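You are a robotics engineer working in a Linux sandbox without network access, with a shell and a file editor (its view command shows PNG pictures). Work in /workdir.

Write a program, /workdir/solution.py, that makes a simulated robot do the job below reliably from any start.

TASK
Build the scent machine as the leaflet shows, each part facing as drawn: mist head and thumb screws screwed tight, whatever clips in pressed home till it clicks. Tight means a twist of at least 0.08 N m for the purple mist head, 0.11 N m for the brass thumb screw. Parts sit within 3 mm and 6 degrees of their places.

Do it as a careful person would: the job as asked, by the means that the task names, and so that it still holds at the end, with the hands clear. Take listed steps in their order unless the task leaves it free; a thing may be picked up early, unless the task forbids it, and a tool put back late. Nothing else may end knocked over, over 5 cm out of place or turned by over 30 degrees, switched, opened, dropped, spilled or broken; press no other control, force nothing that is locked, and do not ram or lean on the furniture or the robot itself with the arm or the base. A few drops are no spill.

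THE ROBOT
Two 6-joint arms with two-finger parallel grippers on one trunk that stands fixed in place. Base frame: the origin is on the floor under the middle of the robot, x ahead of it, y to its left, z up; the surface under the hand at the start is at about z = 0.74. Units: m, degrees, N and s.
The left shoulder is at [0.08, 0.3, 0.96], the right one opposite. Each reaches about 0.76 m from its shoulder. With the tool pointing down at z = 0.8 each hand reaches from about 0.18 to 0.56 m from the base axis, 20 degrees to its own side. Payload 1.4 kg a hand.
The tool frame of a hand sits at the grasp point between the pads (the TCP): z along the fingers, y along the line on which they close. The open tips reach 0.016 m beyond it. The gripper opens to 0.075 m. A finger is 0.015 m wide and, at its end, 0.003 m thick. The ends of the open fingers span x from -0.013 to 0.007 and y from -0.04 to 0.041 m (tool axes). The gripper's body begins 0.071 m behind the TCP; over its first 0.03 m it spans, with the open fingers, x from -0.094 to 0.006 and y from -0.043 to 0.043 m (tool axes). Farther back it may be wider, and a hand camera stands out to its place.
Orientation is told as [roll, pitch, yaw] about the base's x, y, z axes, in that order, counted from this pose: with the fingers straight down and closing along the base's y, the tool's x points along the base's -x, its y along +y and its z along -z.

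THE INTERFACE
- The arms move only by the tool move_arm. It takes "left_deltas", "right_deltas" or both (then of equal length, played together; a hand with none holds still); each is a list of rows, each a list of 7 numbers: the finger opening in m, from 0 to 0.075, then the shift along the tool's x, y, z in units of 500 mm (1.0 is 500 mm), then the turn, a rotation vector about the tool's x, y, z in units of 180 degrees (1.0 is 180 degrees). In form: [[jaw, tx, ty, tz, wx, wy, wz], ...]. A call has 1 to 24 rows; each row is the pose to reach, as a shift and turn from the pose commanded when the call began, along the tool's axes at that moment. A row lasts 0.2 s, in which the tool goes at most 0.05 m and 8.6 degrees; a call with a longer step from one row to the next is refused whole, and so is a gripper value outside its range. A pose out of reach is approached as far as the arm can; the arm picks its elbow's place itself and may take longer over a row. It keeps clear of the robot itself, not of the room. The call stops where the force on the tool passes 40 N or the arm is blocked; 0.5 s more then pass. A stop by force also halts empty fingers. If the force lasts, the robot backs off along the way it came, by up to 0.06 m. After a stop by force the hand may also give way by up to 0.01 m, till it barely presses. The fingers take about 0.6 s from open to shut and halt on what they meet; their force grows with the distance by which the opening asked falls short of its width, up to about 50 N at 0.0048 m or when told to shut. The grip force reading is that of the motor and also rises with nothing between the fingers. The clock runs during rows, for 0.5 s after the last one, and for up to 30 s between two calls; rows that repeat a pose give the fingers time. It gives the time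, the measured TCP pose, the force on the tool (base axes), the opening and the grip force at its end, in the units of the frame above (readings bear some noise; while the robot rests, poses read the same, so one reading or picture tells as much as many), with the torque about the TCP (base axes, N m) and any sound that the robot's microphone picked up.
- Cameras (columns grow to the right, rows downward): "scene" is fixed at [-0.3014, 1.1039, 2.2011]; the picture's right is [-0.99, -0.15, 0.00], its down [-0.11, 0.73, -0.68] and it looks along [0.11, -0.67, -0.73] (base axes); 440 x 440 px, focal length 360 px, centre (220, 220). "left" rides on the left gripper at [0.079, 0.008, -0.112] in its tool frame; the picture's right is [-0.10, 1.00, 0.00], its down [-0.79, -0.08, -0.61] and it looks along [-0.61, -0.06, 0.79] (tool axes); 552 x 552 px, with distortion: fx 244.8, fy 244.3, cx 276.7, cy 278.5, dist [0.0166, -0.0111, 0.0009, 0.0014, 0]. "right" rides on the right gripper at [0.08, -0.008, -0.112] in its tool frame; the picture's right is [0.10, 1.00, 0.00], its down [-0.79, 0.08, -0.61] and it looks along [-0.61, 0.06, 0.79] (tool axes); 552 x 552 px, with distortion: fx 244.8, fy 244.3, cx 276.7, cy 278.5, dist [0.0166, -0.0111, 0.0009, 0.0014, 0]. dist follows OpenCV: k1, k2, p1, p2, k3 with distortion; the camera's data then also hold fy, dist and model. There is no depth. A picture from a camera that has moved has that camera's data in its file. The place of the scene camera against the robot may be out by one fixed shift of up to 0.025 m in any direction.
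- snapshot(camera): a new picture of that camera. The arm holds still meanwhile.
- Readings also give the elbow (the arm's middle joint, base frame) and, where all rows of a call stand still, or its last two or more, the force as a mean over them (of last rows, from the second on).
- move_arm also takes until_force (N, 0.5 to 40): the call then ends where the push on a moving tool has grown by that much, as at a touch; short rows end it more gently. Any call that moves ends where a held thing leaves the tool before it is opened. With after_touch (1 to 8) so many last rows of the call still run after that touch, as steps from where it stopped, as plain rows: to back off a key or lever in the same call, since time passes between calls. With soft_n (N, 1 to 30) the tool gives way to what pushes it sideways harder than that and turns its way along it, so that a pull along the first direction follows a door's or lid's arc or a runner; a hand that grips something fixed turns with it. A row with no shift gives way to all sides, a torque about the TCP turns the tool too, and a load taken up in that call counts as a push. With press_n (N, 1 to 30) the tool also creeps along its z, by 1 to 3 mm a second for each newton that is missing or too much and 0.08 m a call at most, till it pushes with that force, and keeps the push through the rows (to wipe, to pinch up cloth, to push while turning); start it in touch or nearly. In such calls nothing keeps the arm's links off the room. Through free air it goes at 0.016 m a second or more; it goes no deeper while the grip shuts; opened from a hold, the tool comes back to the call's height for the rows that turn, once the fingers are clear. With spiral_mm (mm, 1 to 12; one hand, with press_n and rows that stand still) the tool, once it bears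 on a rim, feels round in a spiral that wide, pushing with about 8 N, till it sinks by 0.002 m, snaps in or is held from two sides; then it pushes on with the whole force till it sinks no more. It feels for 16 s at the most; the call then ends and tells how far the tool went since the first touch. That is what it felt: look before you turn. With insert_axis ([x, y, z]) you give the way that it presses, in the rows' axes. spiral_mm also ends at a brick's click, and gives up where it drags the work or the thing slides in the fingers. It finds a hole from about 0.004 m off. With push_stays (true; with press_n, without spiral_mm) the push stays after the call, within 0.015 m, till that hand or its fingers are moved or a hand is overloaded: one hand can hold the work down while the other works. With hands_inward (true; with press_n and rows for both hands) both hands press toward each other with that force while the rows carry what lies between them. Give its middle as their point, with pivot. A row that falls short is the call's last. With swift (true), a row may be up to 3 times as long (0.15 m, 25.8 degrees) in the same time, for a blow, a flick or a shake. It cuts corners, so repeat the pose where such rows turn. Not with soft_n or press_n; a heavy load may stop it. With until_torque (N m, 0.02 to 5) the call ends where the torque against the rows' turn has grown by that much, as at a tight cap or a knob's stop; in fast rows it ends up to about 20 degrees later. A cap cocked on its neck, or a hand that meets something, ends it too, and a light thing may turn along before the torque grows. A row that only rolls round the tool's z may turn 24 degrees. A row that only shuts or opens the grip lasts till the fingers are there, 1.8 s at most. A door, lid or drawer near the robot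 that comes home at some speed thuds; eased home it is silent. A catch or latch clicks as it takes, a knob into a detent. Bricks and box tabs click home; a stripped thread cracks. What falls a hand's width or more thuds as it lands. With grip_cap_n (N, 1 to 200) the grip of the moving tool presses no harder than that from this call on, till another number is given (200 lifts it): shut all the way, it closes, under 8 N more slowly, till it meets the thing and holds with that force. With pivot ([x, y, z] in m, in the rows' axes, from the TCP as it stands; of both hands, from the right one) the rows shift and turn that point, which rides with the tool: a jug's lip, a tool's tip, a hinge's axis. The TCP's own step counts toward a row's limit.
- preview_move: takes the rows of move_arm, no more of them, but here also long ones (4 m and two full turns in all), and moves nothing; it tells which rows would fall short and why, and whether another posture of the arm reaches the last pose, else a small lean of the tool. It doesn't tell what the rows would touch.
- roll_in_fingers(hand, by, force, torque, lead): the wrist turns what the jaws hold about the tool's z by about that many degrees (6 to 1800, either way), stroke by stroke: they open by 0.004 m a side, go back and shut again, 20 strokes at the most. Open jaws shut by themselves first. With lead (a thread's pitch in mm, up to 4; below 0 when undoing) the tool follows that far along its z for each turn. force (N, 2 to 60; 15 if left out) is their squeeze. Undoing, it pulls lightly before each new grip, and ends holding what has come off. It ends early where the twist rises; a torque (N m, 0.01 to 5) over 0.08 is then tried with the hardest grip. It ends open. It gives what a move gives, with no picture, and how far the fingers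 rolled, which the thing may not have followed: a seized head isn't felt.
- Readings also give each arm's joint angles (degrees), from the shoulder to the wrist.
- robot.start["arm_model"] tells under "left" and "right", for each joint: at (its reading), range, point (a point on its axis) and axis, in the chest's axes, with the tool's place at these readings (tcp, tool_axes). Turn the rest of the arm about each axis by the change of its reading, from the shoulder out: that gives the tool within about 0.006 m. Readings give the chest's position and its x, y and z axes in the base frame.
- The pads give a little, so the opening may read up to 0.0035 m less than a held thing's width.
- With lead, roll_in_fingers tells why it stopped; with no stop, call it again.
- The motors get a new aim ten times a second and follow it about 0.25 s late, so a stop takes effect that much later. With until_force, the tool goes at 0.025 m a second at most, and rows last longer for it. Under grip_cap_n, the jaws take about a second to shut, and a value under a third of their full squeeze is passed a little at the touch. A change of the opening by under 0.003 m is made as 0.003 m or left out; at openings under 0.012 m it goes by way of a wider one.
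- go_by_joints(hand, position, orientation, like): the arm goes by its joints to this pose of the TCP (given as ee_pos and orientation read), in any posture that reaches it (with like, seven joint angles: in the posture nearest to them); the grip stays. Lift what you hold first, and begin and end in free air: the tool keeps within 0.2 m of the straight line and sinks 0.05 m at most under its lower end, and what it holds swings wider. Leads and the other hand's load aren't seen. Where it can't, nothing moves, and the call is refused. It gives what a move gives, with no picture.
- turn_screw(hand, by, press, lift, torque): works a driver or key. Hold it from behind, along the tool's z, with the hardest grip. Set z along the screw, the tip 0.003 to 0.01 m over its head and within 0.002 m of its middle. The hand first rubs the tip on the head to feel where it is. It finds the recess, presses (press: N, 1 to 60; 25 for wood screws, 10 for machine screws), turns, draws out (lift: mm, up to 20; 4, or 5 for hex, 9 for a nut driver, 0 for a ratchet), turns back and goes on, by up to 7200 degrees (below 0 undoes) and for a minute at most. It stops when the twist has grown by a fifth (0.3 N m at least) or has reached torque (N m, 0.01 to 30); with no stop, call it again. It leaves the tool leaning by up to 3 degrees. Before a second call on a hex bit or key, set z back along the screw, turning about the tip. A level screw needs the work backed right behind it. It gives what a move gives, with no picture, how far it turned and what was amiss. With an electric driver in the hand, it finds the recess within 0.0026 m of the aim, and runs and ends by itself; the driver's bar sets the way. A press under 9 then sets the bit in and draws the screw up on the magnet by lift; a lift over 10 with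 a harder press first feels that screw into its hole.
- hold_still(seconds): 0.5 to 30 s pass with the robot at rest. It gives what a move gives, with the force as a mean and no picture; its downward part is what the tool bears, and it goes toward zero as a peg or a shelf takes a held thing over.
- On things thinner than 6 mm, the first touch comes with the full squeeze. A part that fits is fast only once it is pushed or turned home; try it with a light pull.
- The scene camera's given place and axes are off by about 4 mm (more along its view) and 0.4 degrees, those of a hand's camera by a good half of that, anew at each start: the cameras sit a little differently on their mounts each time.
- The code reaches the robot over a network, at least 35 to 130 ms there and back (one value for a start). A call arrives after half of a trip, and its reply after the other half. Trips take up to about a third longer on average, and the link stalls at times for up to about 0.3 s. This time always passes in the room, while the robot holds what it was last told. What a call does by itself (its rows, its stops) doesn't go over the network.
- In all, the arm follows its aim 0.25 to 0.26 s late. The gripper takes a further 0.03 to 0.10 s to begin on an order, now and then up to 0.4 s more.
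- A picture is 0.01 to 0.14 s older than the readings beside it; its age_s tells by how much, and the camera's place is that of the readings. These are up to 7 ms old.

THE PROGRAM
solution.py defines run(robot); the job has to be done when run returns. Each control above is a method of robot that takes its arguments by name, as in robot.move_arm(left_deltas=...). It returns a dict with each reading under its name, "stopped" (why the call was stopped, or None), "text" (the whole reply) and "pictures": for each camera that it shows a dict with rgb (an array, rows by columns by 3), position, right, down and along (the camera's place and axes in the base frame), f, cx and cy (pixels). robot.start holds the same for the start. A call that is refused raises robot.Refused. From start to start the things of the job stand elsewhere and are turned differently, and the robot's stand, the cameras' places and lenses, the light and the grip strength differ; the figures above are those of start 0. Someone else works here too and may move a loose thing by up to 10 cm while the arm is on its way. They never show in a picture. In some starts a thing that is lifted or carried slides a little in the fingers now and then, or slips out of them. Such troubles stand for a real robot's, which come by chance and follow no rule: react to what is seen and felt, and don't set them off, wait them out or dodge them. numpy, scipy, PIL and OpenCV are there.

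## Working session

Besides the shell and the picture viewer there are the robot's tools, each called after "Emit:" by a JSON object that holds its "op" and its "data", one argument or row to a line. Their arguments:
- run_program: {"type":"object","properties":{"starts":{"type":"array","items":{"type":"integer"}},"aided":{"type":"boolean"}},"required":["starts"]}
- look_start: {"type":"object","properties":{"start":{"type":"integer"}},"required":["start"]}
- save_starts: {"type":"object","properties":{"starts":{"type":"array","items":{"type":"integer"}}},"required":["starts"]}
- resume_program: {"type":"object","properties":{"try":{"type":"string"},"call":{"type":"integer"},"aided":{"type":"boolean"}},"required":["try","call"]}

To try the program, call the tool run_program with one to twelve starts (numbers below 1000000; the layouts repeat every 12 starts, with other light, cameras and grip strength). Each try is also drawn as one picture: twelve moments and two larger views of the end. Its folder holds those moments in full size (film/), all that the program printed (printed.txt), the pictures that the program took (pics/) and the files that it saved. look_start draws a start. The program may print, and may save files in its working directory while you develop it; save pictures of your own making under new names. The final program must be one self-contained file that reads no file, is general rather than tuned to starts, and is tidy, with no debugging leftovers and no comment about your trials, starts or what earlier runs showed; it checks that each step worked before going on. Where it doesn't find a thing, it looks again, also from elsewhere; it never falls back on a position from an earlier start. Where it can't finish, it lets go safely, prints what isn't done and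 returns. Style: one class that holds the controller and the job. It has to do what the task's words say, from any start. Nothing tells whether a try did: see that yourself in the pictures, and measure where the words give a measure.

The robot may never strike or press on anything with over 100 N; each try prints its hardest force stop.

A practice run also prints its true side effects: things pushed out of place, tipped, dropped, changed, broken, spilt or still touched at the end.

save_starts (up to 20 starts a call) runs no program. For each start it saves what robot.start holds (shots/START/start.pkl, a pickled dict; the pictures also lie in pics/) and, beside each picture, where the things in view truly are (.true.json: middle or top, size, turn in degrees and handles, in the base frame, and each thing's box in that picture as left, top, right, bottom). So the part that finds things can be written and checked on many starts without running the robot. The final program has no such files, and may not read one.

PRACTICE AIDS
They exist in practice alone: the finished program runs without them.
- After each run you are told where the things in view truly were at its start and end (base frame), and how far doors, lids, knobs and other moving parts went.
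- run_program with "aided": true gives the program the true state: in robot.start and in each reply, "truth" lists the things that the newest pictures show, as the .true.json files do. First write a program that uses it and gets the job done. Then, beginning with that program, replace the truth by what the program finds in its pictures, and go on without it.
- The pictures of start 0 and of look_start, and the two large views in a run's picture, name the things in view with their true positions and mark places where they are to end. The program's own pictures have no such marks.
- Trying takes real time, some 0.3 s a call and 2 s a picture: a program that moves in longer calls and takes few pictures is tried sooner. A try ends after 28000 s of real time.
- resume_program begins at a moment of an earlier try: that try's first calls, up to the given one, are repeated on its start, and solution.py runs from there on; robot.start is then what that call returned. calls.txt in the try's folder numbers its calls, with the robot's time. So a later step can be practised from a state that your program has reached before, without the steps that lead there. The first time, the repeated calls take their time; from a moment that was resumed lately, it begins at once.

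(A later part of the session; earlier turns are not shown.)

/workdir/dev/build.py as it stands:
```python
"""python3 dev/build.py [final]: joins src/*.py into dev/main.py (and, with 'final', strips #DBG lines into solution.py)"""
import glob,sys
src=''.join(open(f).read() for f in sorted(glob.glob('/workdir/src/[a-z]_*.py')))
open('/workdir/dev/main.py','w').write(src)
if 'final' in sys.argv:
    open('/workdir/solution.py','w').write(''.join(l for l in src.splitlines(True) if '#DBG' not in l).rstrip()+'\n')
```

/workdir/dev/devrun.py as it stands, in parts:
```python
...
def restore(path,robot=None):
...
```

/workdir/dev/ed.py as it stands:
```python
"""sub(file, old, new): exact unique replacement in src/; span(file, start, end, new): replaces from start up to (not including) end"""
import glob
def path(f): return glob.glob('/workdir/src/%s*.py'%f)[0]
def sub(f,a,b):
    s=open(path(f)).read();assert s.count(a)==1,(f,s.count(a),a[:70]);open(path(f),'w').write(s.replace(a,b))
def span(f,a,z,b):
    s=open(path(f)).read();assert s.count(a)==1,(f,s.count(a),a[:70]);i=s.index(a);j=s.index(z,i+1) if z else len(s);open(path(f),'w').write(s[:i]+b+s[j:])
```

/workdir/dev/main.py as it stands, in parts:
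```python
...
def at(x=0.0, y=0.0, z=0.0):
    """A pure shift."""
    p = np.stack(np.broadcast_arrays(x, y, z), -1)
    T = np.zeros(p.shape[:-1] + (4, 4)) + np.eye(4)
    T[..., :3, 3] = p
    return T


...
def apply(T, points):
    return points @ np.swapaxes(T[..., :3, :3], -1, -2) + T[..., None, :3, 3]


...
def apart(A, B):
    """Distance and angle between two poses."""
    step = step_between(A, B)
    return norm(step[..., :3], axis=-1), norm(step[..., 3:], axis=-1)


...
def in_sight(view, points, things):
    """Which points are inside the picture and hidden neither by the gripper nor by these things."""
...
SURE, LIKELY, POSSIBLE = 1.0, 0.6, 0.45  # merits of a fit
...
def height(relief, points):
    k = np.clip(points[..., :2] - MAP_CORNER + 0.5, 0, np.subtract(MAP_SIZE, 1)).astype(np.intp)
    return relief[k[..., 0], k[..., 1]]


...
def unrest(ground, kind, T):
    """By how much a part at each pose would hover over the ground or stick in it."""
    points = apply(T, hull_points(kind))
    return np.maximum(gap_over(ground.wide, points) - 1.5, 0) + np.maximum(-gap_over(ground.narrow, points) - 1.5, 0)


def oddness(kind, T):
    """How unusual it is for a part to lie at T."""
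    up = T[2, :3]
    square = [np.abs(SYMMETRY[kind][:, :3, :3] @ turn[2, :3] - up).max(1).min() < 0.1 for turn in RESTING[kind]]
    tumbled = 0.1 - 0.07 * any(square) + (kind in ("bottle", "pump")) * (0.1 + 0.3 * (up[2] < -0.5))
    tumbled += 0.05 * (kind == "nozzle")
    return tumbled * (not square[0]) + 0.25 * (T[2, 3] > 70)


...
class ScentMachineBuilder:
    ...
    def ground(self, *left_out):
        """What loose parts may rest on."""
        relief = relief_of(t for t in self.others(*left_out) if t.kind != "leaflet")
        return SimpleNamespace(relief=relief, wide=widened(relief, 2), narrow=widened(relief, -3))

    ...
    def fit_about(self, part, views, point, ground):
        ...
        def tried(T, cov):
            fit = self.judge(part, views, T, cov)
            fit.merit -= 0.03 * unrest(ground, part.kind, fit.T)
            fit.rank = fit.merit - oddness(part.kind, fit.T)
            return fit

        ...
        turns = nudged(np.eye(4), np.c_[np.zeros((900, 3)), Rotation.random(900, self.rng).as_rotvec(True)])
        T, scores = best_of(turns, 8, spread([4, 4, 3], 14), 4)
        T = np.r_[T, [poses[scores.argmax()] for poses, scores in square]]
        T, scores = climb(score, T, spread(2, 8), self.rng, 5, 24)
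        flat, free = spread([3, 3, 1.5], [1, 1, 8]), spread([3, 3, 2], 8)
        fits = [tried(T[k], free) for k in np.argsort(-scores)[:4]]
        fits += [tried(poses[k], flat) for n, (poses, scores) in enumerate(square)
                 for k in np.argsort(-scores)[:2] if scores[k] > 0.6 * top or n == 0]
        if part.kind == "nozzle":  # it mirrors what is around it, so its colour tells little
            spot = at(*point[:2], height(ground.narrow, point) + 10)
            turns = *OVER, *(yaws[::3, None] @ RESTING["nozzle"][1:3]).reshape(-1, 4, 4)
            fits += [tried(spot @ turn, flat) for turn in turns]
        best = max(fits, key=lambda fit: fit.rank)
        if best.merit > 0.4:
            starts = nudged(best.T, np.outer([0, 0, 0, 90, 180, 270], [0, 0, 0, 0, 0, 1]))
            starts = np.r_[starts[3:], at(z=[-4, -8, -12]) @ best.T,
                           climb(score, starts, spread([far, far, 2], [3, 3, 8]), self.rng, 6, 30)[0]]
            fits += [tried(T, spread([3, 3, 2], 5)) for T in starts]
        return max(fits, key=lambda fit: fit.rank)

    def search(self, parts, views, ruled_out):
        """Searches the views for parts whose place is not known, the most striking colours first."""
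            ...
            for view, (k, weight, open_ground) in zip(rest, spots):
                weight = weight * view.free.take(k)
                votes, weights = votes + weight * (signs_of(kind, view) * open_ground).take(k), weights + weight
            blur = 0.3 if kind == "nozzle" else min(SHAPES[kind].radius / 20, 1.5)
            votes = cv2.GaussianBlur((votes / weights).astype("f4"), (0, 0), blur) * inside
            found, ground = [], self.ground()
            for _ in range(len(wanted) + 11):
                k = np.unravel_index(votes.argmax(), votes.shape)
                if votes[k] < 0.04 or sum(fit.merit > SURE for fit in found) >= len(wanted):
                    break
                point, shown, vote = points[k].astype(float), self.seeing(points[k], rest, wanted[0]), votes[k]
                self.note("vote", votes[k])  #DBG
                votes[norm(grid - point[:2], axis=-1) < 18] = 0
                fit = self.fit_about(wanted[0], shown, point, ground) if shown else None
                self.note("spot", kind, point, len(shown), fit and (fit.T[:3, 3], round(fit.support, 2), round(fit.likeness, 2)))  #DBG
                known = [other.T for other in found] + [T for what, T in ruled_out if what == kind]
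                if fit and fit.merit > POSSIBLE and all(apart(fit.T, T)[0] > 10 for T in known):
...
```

```bash
cd /workdir && cat > /tmp/t9.py <<'EOF'
import sys;sys.path.insert(0,'/workdir/dev')
from devrun import *
import glob
for run in sys.argv[1:]:
    run='/workdir/runs/'+run
    b=restore(run+'/ck_stock.pkl');c=restore(run+'/ck_s0.pkl')
    fa=b.fit_about;out=[]
    def spy(part,views,point,ground):
        f=fa(part,views,point,ground)
        if f and f.merit>0.55:
            sh=[in_sight(v,apply(f.T,part.shape.points[::5]),[]).mean() for v in views]
            true=any(q.kind==part.kind and q.T is not None and apart(q.T,f.T)[0]<8 for q in c.parts)
            out.append('%s%s m%.2f sh%.2f/%.2f'%('' if true else 'FALSE ',part.kind,f.merit,np.mean(sh),max(sh)))
        return f
    b.fit_about=spy
    t=time.time();b.search(b.parts,b.views,[])
    print(run[-12:],'%.0f s'%(time.time()-t),'; '.join(out),flush=True)
EOF
python3 dev/build.py >/dev/null; ls runs | grep -E '^0(57|60)_' | tr '\n' ' '; R=($(ls runs | grep -E '^060_')); (python3 /tmp/t9.py ${R[@]:0:3} > /tmp/o1.txt 2>&1 &) ; python3 /tmp/t9.py ${R[@]:3:3} > /tmp/o2.txt 2>&1; sleep 10; cat /tmp/o1.txt /tmp/o2.txt
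```

```text
057_start100 057_start101 057_start102 057_start103 057_start105 057_start96 057_start97 057_start98 057_start99 060_start104 060_start106 060_start107 060_start108 060_start109 060_start110 060_start115 060_start117 060_start123 060_start104 44 s strap m1.21 sh0.93/1.00; cell m1.28 sh0.85/1.00; cell m1.29 sh0.99/1.00; cell m1.31 sh0.86/1.00; cell m1.26 sh0.96/1.00; mist head m1.10 sh0.95/1.00; card m1.32 sh0.96/1.00; bridge m1.12 sh1.00/1.00; bottle m1.11 sh0.93/1.00; filter m1.18 sh0.95/1.00; screw m1.28 sh1.00/1.00; screw m1.26 sh1.00/1.00; FALSE wheel m0.66 sh1.00/1.00; FALSE wheel m0.64 sh1.00/1.00; wheel m1.06 sh1.00/1.00; pump m0.77 sh0.97/1.00; FALSE pump m0.72 sh0.24/0.37; tube m0.96 sh0.96/1.00; FALSE tube m0.71 sh0.15/0.22; FALSE tube m0.55 sh0.59/1.00; fan m1.15 sh0.95/1.00; nozzle m0.89 sh0.96/1.00; FALSE nozzle m0.57 sh0.55/1.00; FALSE nozzle m0.80 sh0.10/0.21; FALSE nozzle m0.62 sh0.76/0.91
060_start106 45 s strap m1.36 sh0.59/1.00; cell m1.20 sh1.00/1.00; cell m1.27 sh0.88/1.00; cell m1.10 sh0.90/1.00; cell m1.29 sh1.00/1.00; mist head m1.16 sh0.97/1.00; card m1.24 sh0.87/1.00; bridge m1.15 sh0.97/1.00; bottle m1.13 sh0.98/1.00; filter m1.01 sh1.00/1.00; screw m1.14 sh1.00/1.00; screw m1.17 sh1.00/1.00; wheel m1.05 sh1.00/1.00; pump m0.90 sh0.88/0.99; FALSE pump m0.60 sh0.71/0.95; pump m0.92 sh0.94/1.00; tube m0.93 sh0.99/1.00; fan m0.84 sh0.96/1.00; fan m0.82 sh0.97/1.00; nozzle m0.79 sh1.00/1.00; FALSE nozzle m0.69 sh0.18/0.38; FALSE nozzle m0.67 sh0.31/0.59
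060_start108 35 s strap m1.44 sh0.91/1.00; cell m1.35 sh0.99/1.00; cell m1.32 sh0.86/1.00; cell m1.40 sh0.90/1.00; cell m1.37 sh0.98/1.00; mist head m1.23 sh1.00/1.00; card m1.23 sh0.98/1.00; bridge m1.17 sh0.93/1.00; bottle m1.16 sh0.96/1.00; filter m1.23 sh1.00/1.00; screw m1.18 sh0.97/1.00; screw m1.25 sh1.00/1.00; wheel m1.34 sh1.00/1.00; pump m1.01 sh0.98/1.00; tube m1.05 sh1.00/1.00; fan m1.22 sh0.96/1.00; nozzle m0.93 sh1.00/1.00; FALSE nozzle m0.63 sh0.29/0.39; FALSE nozzle m0.64 sh0.34/0.45; FALSE nozzle m0.62 sh0.32/0.47
060_start109 36 s strap m1.33 sh1.00/1.00; FALSE cell m1.34 sh0.98/1.00; cell m1.22 sh1.00/1.00; cell m1.34 sh1.00/1.00; cell m1.30 sh1.00/1.00; mist head m1.25 sh0.96/1.00; card m1.24 sh0.89/1.00; bridge m1.25 sh0.77/1.00; bottle m1.18 sh1.00/1.00; filter m1.09 sh0.93/1.00; screw m1.29 sh0.97/1.00; screw m1.23 sh0.99/1.00; wheel m1.25 sh1.00/1.00; pump m1.14 sh1.00/1.00; tube m1.06 sh1.00/1.00; fan m0.95 sh0.90/1.00; fan m1.04 sh1.00/1.00; fan m0.96 sh0.90/1.00; fan m1.05 sh1.00/1.00; nozzle m0.80 sh0.87/1.00; FALSE nozzle m0.66 sh0.11/0.33; FALSE nozzle m0.98 sh0.41/0.56; FALSE nozzle m0.59 sh0.62/0.62
060_start110 33 s strap m1.43 sh0.86/1.00; cell m1.26 sh0.88/1.00; cell m1.32 sh0.87/1.00; cell m1.24 sh1.00/1.00; cell m1.25 sh0.97/1.00; mist head m1.10 sh0.93/1.00; card m1.25 sh0.96/1.00; bridge m1.05 sh0.93/1.00; bottle m1.10 sh0.99/1.00; filter m1.22 sh0.94/1.00; screw m1.11 sh0.92/1.00; screw m1.17 sh0.78/1.00; FALSE wheel m1.28 sh1.00/1.00; pump m0.99 sh0.88/1.00; pump m0.95 sh0.91/1.00; tube m0.86 sh0.90/1.00; FALSE tube m0.68 sh0.18/0.49; fan m1.09 sh0.94/1.00; nozzle m0.96 sh0.79/0.86; FALSE nozzle m1.02 sh0.58/0.74
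```

```bash
cd /workdir/dev && cat > /tmp/e1.py <<'EOF'
from ed import *
sub('n', """            fit.merit -= 0.03 * unrest(ground, part.kind, fit.T)
""", """            shown = max(in_sight(view, apply(fit.T, hull), []).mean() for view in views)
            fit.merit = fit.merit * min(0.25 + shown, 1) - 0.03 * unrest(ground, part.kind, fit.T)
""")
EOF
PYTHONPATH=. python3 /tmp/e1.py && cd .. && python3 dev/build.py >/dev/null; R=($(ls runs | grep -E '^060_')); (python3 /tmp/t9.py ${R[@]:0:4} > /tmp/o1.txt 2>&1 &) ; python3 /tmp/t9.py ${R[@]:4:5} > /tmp/o2.txt 2>&1; sleep 5; cat /tmp/o1.txt /tmp/o2.txt | sed -E 's/ sh[0-9.]+\/[0-9.]+//g'
```

```text
060_start104 44 s strap m1.21; cell m1.28; cell m1.29; cell m1.31; cell m1.26; mist head m1.10; card m1.32; bridge m1.12; bottle m1.11; filter m1.18; screw m1.28; screw m1.26; FALSE wheel m0.66; FALSE wheel m0.64; wheel m1.06; pump m0.77; FALSE pump m0.59; tube m0.96; FALSE tube m0.74; FALSE tube m0.55; fan m1.15; nozzle m0.89; FALSE nozzle m0.57; FALSE nozzle m0.60
060_start106 49 s strap m1.36; cell m1.20; cell m1.27; cell m1.10; cell m1.29; mist head m1.16; card m1.24; bridge m1.15; bottle m1.13; filter m1.01; screw m1.14; screw m1.17; wheel m1.05; pump m0.90; FALSE pump m0.60; pump m0.92; tube m0.93; fan m0.84; fan m0.82; nozzle m0.79; FALSE nozzle m0.62; FALSE nozzle m0.60; FALSE nozzle m0.71
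060_start107 39 s strap m1.38; cell m1.13; cell m1.13; cell m1.27; cell m1.21; mist head m1.20; card m1.28; bridge m1.19; bottle m1.12; filter m1.11; screw m1.08; screw m1.15; wheel m1.22; pump m0.95; pump m0.96; FALSE pump m0.60; tube m1.08; fan m1.17; nozzle m0.93; FALSE nozzle m0.78; FALSE nozzle m0.78; FALSE nozzle m0.88
060_start108 33 s strap m1.44; cell m1.35; cell m1.32; cell m1.40; cell m1.37; mist head m1.23; card m1.23; bridge m1.17; bottle m1.16; filter m1.23; screw m1.18; screw m1.25; wheel m1.34; pump m1.01; tube m1.05; fan m1.22; nozzle m0.93
060_start109 40 s strap m1.33; FALSE cell m1.34; cell m1.22; cell m1.34; cell m1.30; mist head m1.25; card m1.24; bridge m1.25; bottle m1.18; filter m1.09; screw m1.29; screw m1.23; wheel m1.25; pump m1.14; tube m1.06; fan m0.95; fan m1.04; fan m0.96; fan m1.05; nozzle m0.80; FALSE nozzle m0.92; FALSE nozzle m0.63
060_start110 33 s strap m1.43; cell m1.26; cell m1.32; cell m1.24; cell m1.25; mist head m1.10; card m1.25; bridge m1.05; bottle m1.10; filter m1.22; screw m1.11; screw m1.17; FALSE wheel m1.28; pump m0.99; pump m0.95; tube m0.86; FALSE tube m0.57; fan m1.09; nozzle m0.96; FALSE nozzle m1.02
060_start115 37 s strap m1.43; cell m1.37; cell m1.34; FALSE cell m1.34; cell m1.31; mist head m1.06; card m1.19; bridge m1.25; bottle m0.98; bottle m0.98; bottle m0.98; bottle m0.97; bottle m1.00; bottle m0.93; bottle m0.97; bottle m0.97; bottle m0.98; bottle m0.93; bottle m0.99; filter m1.20; screw m1.12; screw m1.11; wheel m1.23; pump m1.02; tube m0.91; FALSE tube m0.60; fan m1.05; nozzle m1.07
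060_start117 41 s strap m1.34; cell m1.24; cell m1.18; cell m1.32; cell m1.26; mist head m1.21; card m1.14; bridge m1.17; bottle m1.09; filter m1.23; screw m1.11; screw m0.97; wheel m1.26; pump m0.99; FALSE pump m0.70; pump m0.95; pump m1.03; pump m1.00; FALSE pump m0.58; FALSE pump m0.67; FALSE pump m0.55; FALSE pump m0.67; tube m1.12; fan m1.04; nozzle m0.86; FALSE nozzle m0.72; FALSE nozzle m0.81; FALSE nozzle m0.83
060_start123 34 s strap m1.37; cell m1.29; cell m1.33; cell m1.09; cell m1.27; mist head m1.10; card m1.20; bridge m1.20; bottle m1.10; filter m1.06; screw m1.26; screw m1.14; wheel m1.19; pump m0.97; pump m0.96; tube m1.09; fan m1.18; nozzle m0.90; FALSE nozzle m0.62; FALSE nozzle m0.58
```

```bash
cd /workdir && cat src/q_handle.py
```

```text
    # ------------------------------------------------------------ planning a grasp

    def strain(self, hand, T, rise=45, least=3.0):
        """A price for how awkward each tool pose is for the arm; infinite with less room than that to its limits."""
        (q, spare), (_, above) = (joints_for(hand, self.errors[hand], at(z=lift) @ T) for lift in (0, rise))
        spare, tilt = np.minimum(spare, above), slope(-T[..., :3, 2])
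        price = (tilt / 45) ** 2 + 0.12 * np.maximum(12 - spare, 0) + (np.maximum(48 - q[..., 2], 0) / 12) ** 2
        return np.where((spare > least) & (tilt < 72 - 2 * least), price, np.inf)

    def offers(self, hand, part, poses, margins, prices=0.0, upright=0.0, askew=((0, 0),), rise=45, give=0.0,
               blind=0.0):
        """For each grasp on a part at one of these poses: the lowest price, with its pose, tool pose and opening.

        margins: the room beside each pad and its price. askew: by how much the fingers may lean
        and swivel against the part, which turns into line as they shut. blind: the price for
        not having the part in sight on the way.
        """
        grasps, room, (lean, swivel) = grasps_of(part.kind), self.room(part), np.transpose(askew)
        T = poses[:, None, None] @ grasps.poses @ (at(z=8 - np.abs(lean) / 6) @ about("x", lean))[:, None]
        T[..., :3, :3] = about("z", swivel)[:, None, :3, :3] @ T[..., :3, :3]
        T = (T @ at(z=-8)).reshape(-1, len(grasps.poses), 4, 4)
        prices = (np.ones(len(poses)) * prices)[:, None] + np.abs(lean) / 6 + np.abs(swivel) / 8
        cost = np.array([self.strain(hand, row, rise) for row in T])
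        cost += prices.reshape(-1, 1) + upright * slope(-T[..., :3, 2]) / 45
        angle = np.radians(np.tile(np.abs(swivel), len(poses)))[:, None]
        widths, every = (grasps.widths + 14 * np.sin(angle)) / np.cos(angle), np.arange(len(grasps.poses))
        best = SimpleNamespace(cost=every + np.inf, row=every * 0, jaw=every * 0.0)
        for row in np.argsort(cost, 0)[:np.isfinite(cost).sum(0).max()]:
            for margin, extra in margins:
                g = np.flatnonzero(cost[row, every] + extra < best.cost - 0.1)
                jaw = np.minimum(widths[row[g], g] + 2 * margin, JAW_OPEN)
                total = cost[row[g], g] + extra + crowding(room, T[row[g], g], jaw, give)
                free = np.isfinite(total)
                total[free] += crowding(room, T[row[g], g][free] @ at(z=-APPROACH), jaw[free])
                total[free] += 0.01 * crowding(room, T[row[g], g][free], widths[row[g], g][free] + 3, give + 1)
                total += blind * (gap_over(room[1], apply(T[row[g], g], SIGHT_LINE)) < 0)
                better = total < best.cost[g]
                g = g[better]
                best.cost[g], best.row[g], best.jaw[g] = total[better], row[g], jaw[better]
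        best.pose, best.tool = poses[best.row // len(askew)], T[best.row, every]
        return best

    def ways_to_take(self, part, bold):
        """Each hand's offers for a part where it lies; bold ones come closer to other things, and askew."""
        turns, light = part.turns, part.kind not in HEAVY
        leans = (0, -12, 12) if light and len(turns) <= 8 else (0,)
        swivels = (0, -15, 15, -30, 30) if light and bold else (0,)
        margins = [(8, 0), (4, 0.8)] + [(2.5, 2.5)] * bold
        askew, upright = list(product(leans, swivels)), 3 * (part.kind in STUBBY)
        return {hand: self.offers(hand, part, part.T @ turns, margins, upright=upright, askew=askew, give=3 * bold,
                                  blind=2.5 * light) for hand in SIDE}

    def reach_to_meet(self, hand, T):
        """The least room to the joint limits on a hand's way to each of these meeting poses."""
        return np.min([joints_for(hand, self.errors[hand], pose)[1] for pose in (T, *way_to_meet(hand, T, 2))], 0)

    def meeting(self, giver, poses, part, grasps, widths):
        """The giver's best pose, of these, for both hands to have their grasps on a part; None if there is none."""
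        taker, relief = OTHER[giver], np.maximum(self.room(part)[12], HEADROOM)
        pairs = np.stack([poses, poses @ inv(grasps[0]) @ grasps[1]], 1)
        wrists = apply(pairs, -WRIST_TO_TCP[None])[..., 0, 1]
        pairs = pairs[SIDE[giver] * (wrists[:, 0] - wrists[:, 1]) > 150]
        spare = np.minimum(self.reach_to_meet(giver, pairs[:, 0]), self.reach_to_meet(taker, pairs[:, 1]))
        price = pairs[:, 0, 2, 3] / 150 - np.minimum(spare, 22) / 10
        for k in np.flatnonzero(spare > 7)[np.argsort(price[spare > 7])[:30]]:
            gaps = []
            for n, hand in enumerate((giver, taker)):
                way, jaw = way_to_meet(hand, pairs[k, n], 6), min(widths[n] + 14, JAW_OPEN)
                points = apply(way, np.concatenate(hand_points(jaw, 3)))
                gaps += [gap_over(relief, points).min() - 20,
                         hands_apart(inv(pairs[k, 1 - n]) @ way, widths[1 - n], jaw).min() - 6,
                         -depth_in(part.shape, apply(grasps[n] @ inv(pairs[k, n]), points)).max() - 4]
            if min(gaps) > 0:
                return pairs[k, 0]
        return None

    def plan_handover(self, giver, part, held, first, second):
        """The cheapest way to pass a part on, from one of the grasps held (prices: first) to any (prices: second)."""
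        grasps, turns = grasps_of(part.kind), part.turns[::1 + len(part.turns) // 12]
        a, b, s = every_mix(np.argsort(first)[:70], np.argsort(second)[:120], range(len(turns)))
        relative = inv(held.poses)[a] @ turns[s] @ grasps.poses[b]
        cost = first[a] + second[b] + np.where(relative[:, 2, 2] < 0.3, 0, np.inf)
        poses = meeting_poses(giver)
        poses = poses[self.reach_to_meet(giver, poses) > 7]
        order = np.argsort(cost)[:min(np.isfinite(cost).sum(), 6000)]
        for k in (order[start:start + 300] for start in range(0, len(order), 300)):
            gap = np.min([hands_apart(relative[k], held.widths[a[k]] + u, grasps.widths[b[k]] + v)
                          for u, v in ((0, 14), (10, 0))], 0)
            cost[k] += np.where(gap > 2.5, 0.3 * np.maximum(6 - gap, 0), np.inf)
            for j in k[np.argsort(cost[k])[:min((gap > 2.5).sum(), 12)]]:
                pair = held.poses[a[j]], turns[s[j]] @ grasps.poses[b[j]]
                T = self.meeting(giver, poses, part, pair, (held.widths[a[j]], grasps.widths[b[j]]))
                if T is not None:
                    return SimpleNamespace(cost=cost[j], first=a[j], second=b[j], turn=turns[s[j]], T=T)
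        return None

    # ------------------------------------------------------------ picking up and letting go

    def steer(self, hand, T, step=6.0):
        """Moves the tool straight to T, allowing for how far it trails its command just now."""
        goal = self.command(hand, T, np.clip(self.trail(hand) - self.sag[hand], -2, 2))
        self.play(hand, stepped(self.aim[hand], goal, step, min(step / 2, 7)))

    def settle(self, hand, T, tolerance, tries=3):
        """Nudges the tool till it is at T."""
        for _ in range(tries):
            off = step_between(self.tool(hand), T)
            if norm(off * [1, 1, 0.3, 0.3, 0.3, 0.5]) < tolerance:
                break
            self.steer(hand, T, 3.0)
        self.note("settled", step_between(T, self.tool(hand)))  #DBG

    def shut(self, hand, part, width, force):
        """Shuts the fingers on a part, and checks that they stop at its width."""
        self.set_jaw(hand, 0, grip_cap_n=force)
        if not max(width - 4.5, EMPTY) < self.opening(hand) < width + 2.5:
            raise Trouble("the fingers shut to %.0f mm on the %s" % (self.opening(hand), part.kind))

    def fit_held(self, hand, views, slide, swing):
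        """Fits the held part in views of it, where it may have slid and swung about that much since it was gripped."""
        part, camera = self.held[hand], views[-1].T
        tool, views = camera @ inv(self.mount[hand]), [SimpleNamespace(**dict(vars(view), T=camera)) for view in views]
        T, slid = tool @ part.gripped, slide > 2
        across, wobble = (0.6, 1.5) if slid else (0.4, 0.8)
        cov = carried(spread([slide, across, slide], [wobble, swing, wobble]), tool, T[:3, 3])
        if slid or part.kind in FAINT:  # distance is judged worst
            depth = np.r_[unit(T[:3, 3] - camera[:3, 3]), 0, 0, 0] / (part.shape.radius / 14 if slid else 0.5)
            cov = inv(inv(cov) + np.outer(depth, depth))
        fit = self.refit(part, views, T, cov) if slid else self.judge(part, views, tool @ part.grip, cov, T)
        fit.grip, fit.slid = inv(tool) @ fit.T, slid
        self.note("held", part.kind, slide, swing, fit.merit, fit.support, step_between(part.gripped, fit.grip))  #DBG
        return fit

    def see_held(self, hand, view, free=True):
        """How the held part lies in the fingers; a free hand takes a second picture if it seems to have moved."""
        part = self.held[hand]
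        swings, views = part.touched or part.kind in ("card", *HEAVY), [view]
        rest = 1.3, 2.5 if swings else 0.8
        still, swung = self.fit_held(hand, views, *rest), self.fit_held(hand, views, 4, 12)
        doubt = swung.merit > still.merit + 0.12
        if doubt and free:  # against another background
            self.play(hand, at(z=[12, 24]) @ self.aim[hand])
            part.views = [self.view_from(hand)]
            self.play(hand, at(z=[-12, -24]) @ self.aim[hand])
            views = part.views + views
            swung = self.fit_held(hand, views, 4, 12)
        if part.views:
            still = self.fit_held(hand, part.views[-2:] + [view], *rest)
        if doubt:
            swung.merit -= 0.02 if swings else 0.12
            moved = max(swung, self.fit_held(hand, views, 4, 1.5), key=lambda fit: fit.merit)
            least = SURE + 0.1 if part.kind == "fan" else LIKELY  # black on black, its slot passes for a part of it
            if moved.merit > max(still.merit + 0.14, least) and moved.support > still.support + 0.04:
                return moved
        return still

    def check_held(self, hand, view):
        """Refines the grip on the held part by a view, and makes sure that it is still there."""
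        part = self.held[hand]
        if self.opening(hand) < max(part.width - 4.5, EMPTY):
            raise Trouble("the %s has slipped out" % part.kind)
        fit = self.see_held(hand, view)
        self.note("HELD", part.kind, "slid" * fit.slid, fit.merit, step_between(part.gripped, fit.grip))  #DBG
        self.picture(view, part, fit.T, "held")  #DBG
        part.views.append(view)
        part.unseen = 0 if fit.merit > 0.4 else part.unseen + 1
        if part.unseen > 1:
            raise Trouble("the %s is not in the fingers as it should be" % part.kind)
        if not part.unseen:
            part.grip, part.gripped = fit.grip, fit.grip if fit.slid else part.gripped
        part.T = view.T @ inv(self.mount[hand]) @ part.grip
        if part.kind == "card": self.note("sides", likeness([view], part.shape, part.T @ EITHER_WAY))  #DBG
        if part.kind == "card" and all(chips_side([seen], seen.T @ inv(self.mount[hand]) @ part.grip).trace() < 3
                                       for seen in part.views):
            part.grip = part.gripped = part.grip @ chips_side([view], part.T)
            raise Trouble("the card is held the wrong way round")

    def close_in(self, hand, part, grasp, g, view, cov):
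        """From just short of a part: fits it once more, moves in to the grasp number g and shuts the fingers."""
        grasps, fit = grasps_of(part.kind), self.refit(part, [view], part.T, cov)
        self.note("before", part.kind, fit.merit, fit.support, step_between(part.T, fit.T))  #DBG
        self.picture(view, part, fit.T, "before")  #DBG
        if fit.merit > POSSIBLE + 0.05:
            part.T = fit.T
        elif in_sight(view, apply(part.T, hull_points(part.kind)), self.others(part)).mean() > 0.4 or self.together:
            raise Trouble("the %s is not where it was" % part.kind)
        target = part.T @ grasp
        for short in (22, 4):
            self.steer(hand, target @ at(z=-short))
        self.steer(hand, target, 3.0)
        self.settle(hand, target, 1.0)
        tips, ground = hand_points(self.opening(hand))[0], self.room(part)[1]
        if part.kind == "card" and gap_over(ground, apply(target, tips)) < 6:  # so thin that the tips have to scrape
            self.touch_down(hand)
            self.note("scrape", gap_over(ground, apply(target, tips)), gap_over(ground, apply(self.tool(hand), tips)), step_between(target, self.tool(hand)))  #DBG
            self.drift[hand] = at(z=-np.clip(gap_over(ground, apply(self.tool(hand), tips)), -3, 3)) @ self.drift[hand]
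        off = step_between(np.eye(4), inv(target) @ self.tool(hand))
        self.shut(hand, part, grasps.widths[g], 200 if part.kind in HEAVY else 45)
        self.held = dict.fromkeys(SIDE) | {hand: part}
        part.grip = part.gripped = inv(grasps.poses[g] @ nudged(np.eye(4), off * [1, 0, 1, 0, 1, 0]))
        part.width, part.views, part.touched, part.unseen = grasps.widths[g], [], False, 0

    def lift_out(self, hand, rise):
        """Lifts the held part straight up, but leaves it in the machine if it is stuck there."""
        start, part = self.tool(hand), self.held[hand]
        inside = part.kind not in HEAVY and beside_chassis(self.chassis.T, part) < 0
        self.slide(hand, at(z=rise) @ start, 5.0)
        self.note("rose", rise, (self.tool(hand) - start)[2, 3])  #DBG
        if inside and (self.tool(hand) - start)[2, 3] < rise - 14:
            self.slide(hand, start, 5.0)
            self.let_go(hand, part.width + 10)
            raise Trouble("the %s is stuck" % part.kind)

    def pick(self, hand, part, offer, g):
        """Takes a part by the grasp number g of an offer."""
        part.T = part.home = offer.pose[g]
        starts = at(z=[0, 25, 50]) @ offer.tool[g] @ at(z=-APPROACH)
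        sight_lines = np.linspace((starts @ self.mount[hand])[:, :3, 3], part.T[:3, 3], 30, axis=1)[:, :-4]
        in_view = (gap_over(self.room(part)[3], sight_lines) > 0) | (part.kind in HEAVY)
        self.note("raised", in_view)  #DBG
        self.travel(hand, starts[in_view.argmax()], offer.jaw[g])
        grasp = inv(part.T) @ offer.tool[g]
        self.close_in(hand, part, grasp, g, self.look(hand, part), spread([2.5, 2.5, 0.8], [1.5, 1.5, 3]))
        self.clicks, raised = 0, at(z=25) @ self.tool(hand)
        self.lift_out(hand, 25)
        for _ in range(2 * (part.kind in HEAVY)):
            self.sag[hand] = self.trail(hand)
            self.slide(hand, raised, 5.0)
        self.check_held(hand, self.view_from(hand))

    def hand_over(self, giver, part, prices):
        """Passes a part to the other hand, whose grasps have these prices; gives the number of the new grasp."""
        taker, grasps, width = OTHER[giver], grasps_of(part.kind), part.width
        held = SimpleNamespace(poses=inv(part.grip)[None], widths=np.array([width]))
        plan = self.plan_handover(giver, part, held, np.zeros(1), prices)
        if plan is None:
            raise Trouble("the %s cannot be handed over as it is held" % part.kind)
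        grasp = plan.turn @ grasps.poses[plan.second]
        self.note("handover", plan.cost, plan.T[:3, 3], plan.T[:3, 2], (plan.T @ part.grip @ grasp)[:3, 2], grasps.widths[plan.second])  #DBG
        self.travel(giver, way_to_meet(giver, plan.T, 2)[1])
        self.together = True
        self.travel(taker, way_to_meet(taker, plan.T @ part.grip @ grasp, 2)[1], grasps.widths[plan.second] + 14)
        self.slide(giver, plan.T, 12.0)
        self.check_held(giver, self.view_from(giver))
        self.slide(taker, way_to_meet(taker, part.T @ grasp, 2)[0], 12.0)
        view = self.view_from(taker)
        part.T = part.T @ plan.turn
        self.close_in(taker, part, grasps.poses[plan.second], plan.second, view, spread(3, 2))
        self.withdraw(giver, width + 10)
        self.check_held(taker, self.view_from(taker))
        return plan.second

    def withdraw(self, hand, jaw):
        """Opens the fingers that far and draws them back, away from the other hand if that is near."""
        self.set_jaw(hand, jaw)
        if self.together:
            for T in way_to_meet(hand, self.tool(hand), 2):
                self.slide(hand, T, 10.0)
            self.together = False
            self.park(hand)
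        else:
            self.slide(hand, self.tool(hand) @ at(z=-APPROACH), 6.0)

    def let_go(self, hand, jaw):
        part, self.held[hand], self.sag[hand] = self.held[hand], None, np.zeros(6)
        part.T = self.tool(hand) @ part.grip
        self.relax(hand, 1.5)
        self.withdraw(hand, jaw)

    def touch_down(self, hand):
        """Lowers the tool straight, till it or what it holds bears lightly on something."""
        goal, heights = self.tool(hand), [np.inf, np.inf]
        if self.held[hand]:
            self.held[hand].views, self.held[hand].touched = [], True
        while len(heights) < 40:
            heights.append(self.tool(hand)[2, 3])
            if heights[-3] - heights[-1] < 4.5:
                return
            goal[2, 3] = heights[-1] - 6
            self.steer(hand, goal, 3.5)

    def bear_down(self, hand, start, force, point):
        """Presses straight down with a point of the tool, which is kept over its pose at the start."""
        T = at(z=(self.tool(hand) - start)[2, 3]) @ start
        self.lean(hand, np.array([T] * 6), force - np.array([6, 4, 2, 0, 0, 0]), point)
        self.note("bear", force, step_between(start, self.tool(hand)))  #DBG

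    def free_spots(self, part, near, within):
        """Flat spots with room for a part, about that near a point, priced; a tray is best, as nothing rolls off it."""
        relief, inland = self.room(part)[1][::4, ::4], 4 * distance_transform_edt(self.table[::4, ::4])
        flat = np.maximum(*(distance_transform_edt(relief == level) for level in (0, TRAY_FLOOR)))
        room = 4 * flat - part.shape.radius
        free = (room > min(3, 30 - part.shape.radius)) & (inland > part.shape.radius + 30)
        spots = np.c_[np.argwhere(free) * 4 + MAP_CORNER, relief[free]]
        prices = (norm(spots[:, :2] - near, axis=1) / within - spots[:, 2] / 8
                  + np.maximum(30 - room[free], 0) / 8 + 0.5 * self.rng.random(len(spots)))
        prices += np.interp((np.abs(apply(inv(self.stand), spots)[:, :2]) - [115, 67.5]).max(1) - part.shape.radius,
                            (ELBOW_ROOM, ELBOW_ROOM + 1, 70), (10, 1.5, 0))
        prices += np.maximum(norm(np.abs(spots[:, :2]) - [SHOULDER_X, SHOULDER_Y], axis=1) - 420, 0) / 25
        chosen = []
        while len(chosen) < 20 and np.isfinite(prices).any():
            chosen.append(np.r_[spots[prices.argmin()], prices.min()])
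            prices[norm(spots - chosen[-1][:3], axis=1) < 35] = np.inf
        return np.reshape(chosen, (-1, 4))

    def resting_places(self, hand, part):
        """Tool poses in which the held part lies on a free spot or, failing that, where it came from, priced."""
        home = (part.home @ inv(part.grip))[None]
        if part.kind in HEAVY:
            return home, np.zeros(1)
        spots, alike = self.free_spots(part, [440, SIDE[hand] * 230], 120), part.turns[::1 + len(part.turns) // 20]
        turns = np.r_[(RESTING[part.kind][:, None] @ alike).reshape(-1, 4, 4), (DOWN @ part.grip)[None]]
        heights = apply(turns, part.shape.corners)[..., 2]
        T = at(z=-heights.min(1)) @ turns @ inv(part.grip)
        prices = np.r_[np.arange(len(turns) - 1) // len(alike), 6] + np.ptp(heights, 1) / 24
        dip = np.maximum(-apply(T, np.concatenate(hand_points(part.width + 10)))[..., 2].min(1), 0)
        T = at(*spots[:, :3].T)[:, None, None] @ ROUND[::2, None] @ at(z=dip) @ T
        prices = np.broadcast_to(spots[:, 3, None, None] + prices + dip, T.shape[:3]).ravel()
        T = T.reshape(-1, 4, 4)
        clear = gap_over(self.room()[5], apply(T @ part.grip, hull_points(part.kind))) > -1
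        return np.r_[T[clear], home], np.r_[prices[clear], 15]

    def put_down(self, hand, poses=None):
        """Lays what a hand holds on a free spot, or down at one of these poses."""
        part = self.held[hand]
        T, prices = self.resting_places(hand, part) if poses is None else (poses @ inv(part.grip), 0.0)
        cost, jaw = prices + self.strain(hand, T), min(part.width + 10, JAW_OPEN)
        order = np.argsort(cost)[:np.isfinite(cost).sum()]
        for k in (order[start:start + 500] for start in range(0, len(order), 500)):
            total = cost[k] + crowding(self.room(), at(z=2) @ T[k], jaw)
            if np.isfinite(total).any():
                self.note("put down", total.min(), (T[k[total.argmin()]] @ part.grip)[:3, 3])  #DBG
                self.travel(hand, at(z=16) @ T[k[total.argmin()]])
                break
        self.touch_down(hand)
        self.let_go(hand, jaw)

    def recover(self):
        """After a mishap: brings the hands into free air, lays down what they hold and finds the machine again."""
        for hand in sorted(SIDE, key=lambda hand: self.held[hand] is not None):
            part = self.held[hand]
            self.relax(hand)
            if part:
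                self.set_jaw(hand, 0)
                part.width = self.opening(hand) + 1
            if part and self.opening(hand) < EMPTY:
                part.T = self.tool(hand) @ part.grip
                part.T[2, 3] = height(self.room()[1], part.T[:3, 3]) + 10 * (part.kind not in HEAVY)
                part, self.held[hand], self.sag[hand] = None, None, np.zeros(6)
            if part and self.clicks:
                self.let_go(hand, part.width + 10)
            elif part:
                self.lift_out(hand, 30)
                self.put_down(hand)
            elif not self.parked[hand]:
                self.withdraw(hand, self.opening(hand) + 10)
        if not self.machine_known:
            self.locate_large(self.base())

    # ------------------------------------------------------------ the chassis

    def stand_price(self, T):
        """A price for how far the arms must reach with the chassis at each pose, and how the cover gets onto it."""
        price, covering = 0.0, np.full(len(T), 40.0)
        for step, part in zip((step for step in STEPS if step.kind != "cover"), self.parts):
            places = (T @ step.place)[:, :2, 3]
            far = {hand: norm(places - [SHOULDER_X, s * SHOULDER_Y], axis=1) for hand, s in SIDE.items()}
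            side = "left" if part.T is None or part.T[1, 3] > self.chassis.T[1, 3] else "right"
            nearer = np.minimum(*far.values())
            direct, passed = ((np.maximum(way - 440, 0) / 90) ** 2 for way in (far[side], nearer))
            price += np.minimum(direct, passed + 1.5) + 40 * step.twist * (np.maximum(nearer - 450, 0) / 30) ** 2
        grasps, step = grasps_of("cover"), next(step for step in STEPS if step.kind == "cover")
        for hand in SIDE:
            first = grasps.prices + self.strain(hand, self.cover.T @ grasps.poses)
            for g in np.flatnonzero(first < 1.5):
                tool = T @ step.place @ grasps.poses[g]
                covering = np.minimum(covering, first[g] + self.strain(hand, tool, step.rim + 45))
        return price + covering

    def stands(self):
        """Places for the chassis, one for each way that it may face, priced by reach and by the parts in the way."""
        x, y = np.mgrid[370:560:10, -200:201:10].reshape(2, -1)
        taken, inland = self.room(self.chassis, *self.parts)[12], distance_transform_edt(self.table)
        best = []
        for yaw in range(-180, 180, 15):
            T = at(x, y) @ about("z", yaw)
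            edge = height(inland, apply(T, FOOT)).min(1)
            free = (height(taken, apply(T, FOOT)).max(1) == 0) & (edge > 8)
            if free.any():
                T, price = T[free], self.stand_price(T[free]) + np.maximum(2 - edge[free] / 25, 0)
                for part in self.others(*self.large.values()):
                    price += np.interp(beside_chassis(T, part), (ELBOW_ROOM, ELBOW_ROOM + 1, 70), (5, 1.5, 0))
                best.append((T[price.argmin()], price.min()))
        return map(np.array, zip(*best, (self.chassis.T, 1e3)))

    def set_aside(self, part):
        """Takes a loose part in any way and lays it on a free spot."""
        self.locate(part)
        here, prices = self.ways_to_take(part, True), grasps_of(part.kind).prices
        hand = min(SIDE, key=lambda hand: (prices + here[hand].cost).min())
        if not np.isfinite(here[hand].cost.min()):
            raise Trouble("there is no way to take the " + part.kind)
        self.pick(hand, part, here[hand], (prices + here[hand].cost).argmin())
        self.put_down(hand)

    def plan_stand(self):
        """The cheapest way to bring the chassis to where both arms reach it well; None if it may stay."""
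        chassis, plans = self.chassis, []
        stands, prices = self.stands()
        self.note("stand", self.stand_price(chassis.T[None]), prices.min())  #DBG
        propped = gap_over(widened(self.room(chassis)[1], -4), apply(chassis.T, FOOT)) < -3
        for hand in SIDE if propped or self.stand_price(chassis.T[None])[0] > prices.min() + 2 else ():
            here = self.offers(hand, chassis, chassis.T[None], [(9, 0)])
            there = self.offers(hand, chassis, stands, [(6, 0)], 2 * prices)
            total = grasps_of("chassis").prices + here.cost + there.cost
            g = total.argmin()
            if np.isfinite(total[g]):
                plans.append(SimpleNamespace(cost=total[g], hand=hand, here=here, g=g, stand=there.pose[g]))
        return min(plans, key=lambda plan: plan.cost, default=None)

    def bring_chassis(self):
        """Moves the chassis within easy reach, once the parts that lie in its way are set aside."""
        chassis = self.chassis
        for _ in range(3):
            plan = self.plan_stand()
            if plan is None:
                return
            hand, self.stand = plan.hand, plan.stand
            self.note("plan", plan.cost, hand, plan.g, step_between(np.eye(4), plan.stand))  #DBG
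            for part in self.others(*self.large.values()):
                if beside_chassis(plan.stand, part) < ELBOW_ROOM:
                    self.set_aside(part)
            self.machine_known = False
            self.pick(hand, chassis, plan.here, plan.g)
            self.travel(hand, at(z=20) @ plan.stand @ inv(chassis.grip))
            self.touch_down(hand)
            self.let_go(hand, chassis.width + 14)
            self.move_machine(levelled(chassis.T, 0))
            self.register(hand, 6)
            self.machine_known = True
```

```bash
cd /workdir/dev && cat > /tmp/e2.py <<'EOF'
from ed import *
sub('n', """        if part.kind == "nozzle":  # it mirrors what is around it, so its colour tells little
            spot = at(*point[:2], height(ground.narrow, point) + 10)
""", """        spot = at(*point[:2], height(ground.narrow, point) + 10)
        if part.kind == "nozzle" and not remote(spot):  # it mirrors what is around it, so its colour tells little
""")
sub('e', """def oddness(kind, T):""", """def remote(T):
    \"\"\"Whether T is higher or farther off than loose parts lie as a rule.\"\"\"
    return T[2, 3] > 70 or T[0, 3] > 750


def oddness(kind, T):""")
sub('e', "0.25 * (T[2, 3] > 70)", "0.25 * remote(T)")
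sub('n', "sum(fit.merit > SURE for fit in found) >= len(wanted)", "sum(fit.merit > SURE and not remote(fit.T) for fit in found) >= len(wanted)")
EOF
PYTHONPATH=. python3 /tmp/e2.py && cd .. && python3 dev/build.py >/dev/null; awk 'length>120' src/*.py | grep -v DBG; cat > /tmp/t7.py <<'EOF'
import sys;sys.path.insert(0,'/workdir/dev')
from devrun import *
import glob
for run in sorted(glob.glob('/workdir/runs/%s_*'%sys.argv[1])):
    b=restore(run+'/ck_stock.pkl');c=restore(run+'/ck_s0.pkl')
    for p,q in zip(b.parts,c.parts):p.T=q.T
    part=b.parts[-1];T=part.T;part.T=None;N=[];fa=b.fit_about
    def spy(part,views,point,ground):
        f=fa(part,views,point,ground)
        if f and f.merit>0.55:N.append('%s%.2f/%.2f@%d,%d,%d'%('T' if apart(f.T,T)[0]<8 else 'f',f.merit,f.rank,*f.T[:3,3]))
        return f
    b.fit_about=spy
    t=time.time();b.search([part],b.views,[])
    print(run[-12:],None if part.T is None else (round(part.merit,2),round(apart(part.T,T)[0],1),part.T[2,2].round(2)),N,'%.0f s'%(time.time()-t),flush=True)
EOF
(python3 /tmp/t7.py 057 > /tmp/o1.txt 2>&1 &) ; python3 /tmp/t7.py 060 > /tmp/o2.txt 2>&1; sleep 8; cat /tmp/o1.txt /tmp/o2.txt
```

```text
057_start100 (1.0, 0.0, 1.0) ['T1.00/1.00@532,79,10', 'f0.66/0.41@612,211,112', 'f0.61/0.28@667,197,92'] 10 s
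057_start101 (0.9, 2.4, 1.0) ['T0.90/0.90@382,99,10', 'f0.70/0.55@457,-326,16', 'f0.59/0.51@656,73,15'] 16 s
057_start102 (0.9, 3.6, 1.0) ['T0.90/0.90@596,223,9', 'f0.55/0.30@567,467,89', 'f0.65/0.40@556,433,83'] 13 s
057_start103 (1.01, 0.0, 1.0) ['T1.01/1.01@396,272,9'] 3 s
057_start105 (0.97, 0.5, 1.0) ['T0.97/0.97@455,196,15', 'f0.60/0.20@536,197,87', 'f0.61/0.53@661,365,12'] 14 s
/057_start96 (0.82, 1.8, 1.0) ['T0.82/0.82@405,341,10'] 12 s
/057_start97 (0.87, 1.5, 1.0) ['T0.87/0.87@502,85,9', 'f0.67/0.34@678,135,93'] 13 s
/057_start98 (0.95, 1.2, 1.0) ['T0.95/0.95@480,296,16', 'f1.01/0.68@608,435,92', 'f1.00/0.67@608,437,92'] 12 s
060_start104 (0.89, 0.8, 1.0) ['T0.89/0.89@464,384,15', 'f0.57/0.24@601,359,107', 'f0.56/0.48@657,237,17', 'f0.58/0.25@596,462,91', 'f0.59/0.34@617,399,104'] 11 s
060_start106 (0.8, 2.0, 1.0) ['T0.80/0.80@418,90,11', 'f0.70/0.30@614,343,90', 'f0.56/0.48@644,100,15'] 13 s
060_start107 (0.93, 2.6, 1.0) ['T0.93/0.93@463,391,16', 'f0.87/0.47@606,480,91', 'f0.94/0.61@608,478,91', 'f0.81/0.48@577,498,89', 'f0.81/0.48@606,476,91'] 11 s
060_start108 (0.92, 1.2, 1.0) ['T0.92/0.92@404,339,10'] 14 s
060_start109 (0.8, 0.9, 1.0) ['T0.80/0.80@501,85,9', 'f0.94/0.54@594,333,91'] 11 s
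060_start110 (0.97, 1.6, 1.0) ['T0.97/0.97@481,295,16', 'f0.99/0.66@609,447,92', 'f0.98/0.65@609,448,92'] 12 s
060_start115 (1.06, 0.0, 1.0) ['T1.06/1.06@396,271,9'] 2 s
060_start117 (0.86, 2.3, 1.0) ['T0.86/0.86@456,195,16', 'f0.85/0.45@791,-188,12', 'f0.76/0.51@795,-195,10', 'f0.88/0.48@549,190,94', 'f0.96/0.63@807,-208,11'] 14 s
060_start123 (0.9, 1.8, 1.0) ['T0.90/0.90@343,92,11', 'f0.56/0.48@666,-329,24'] 12 s
```

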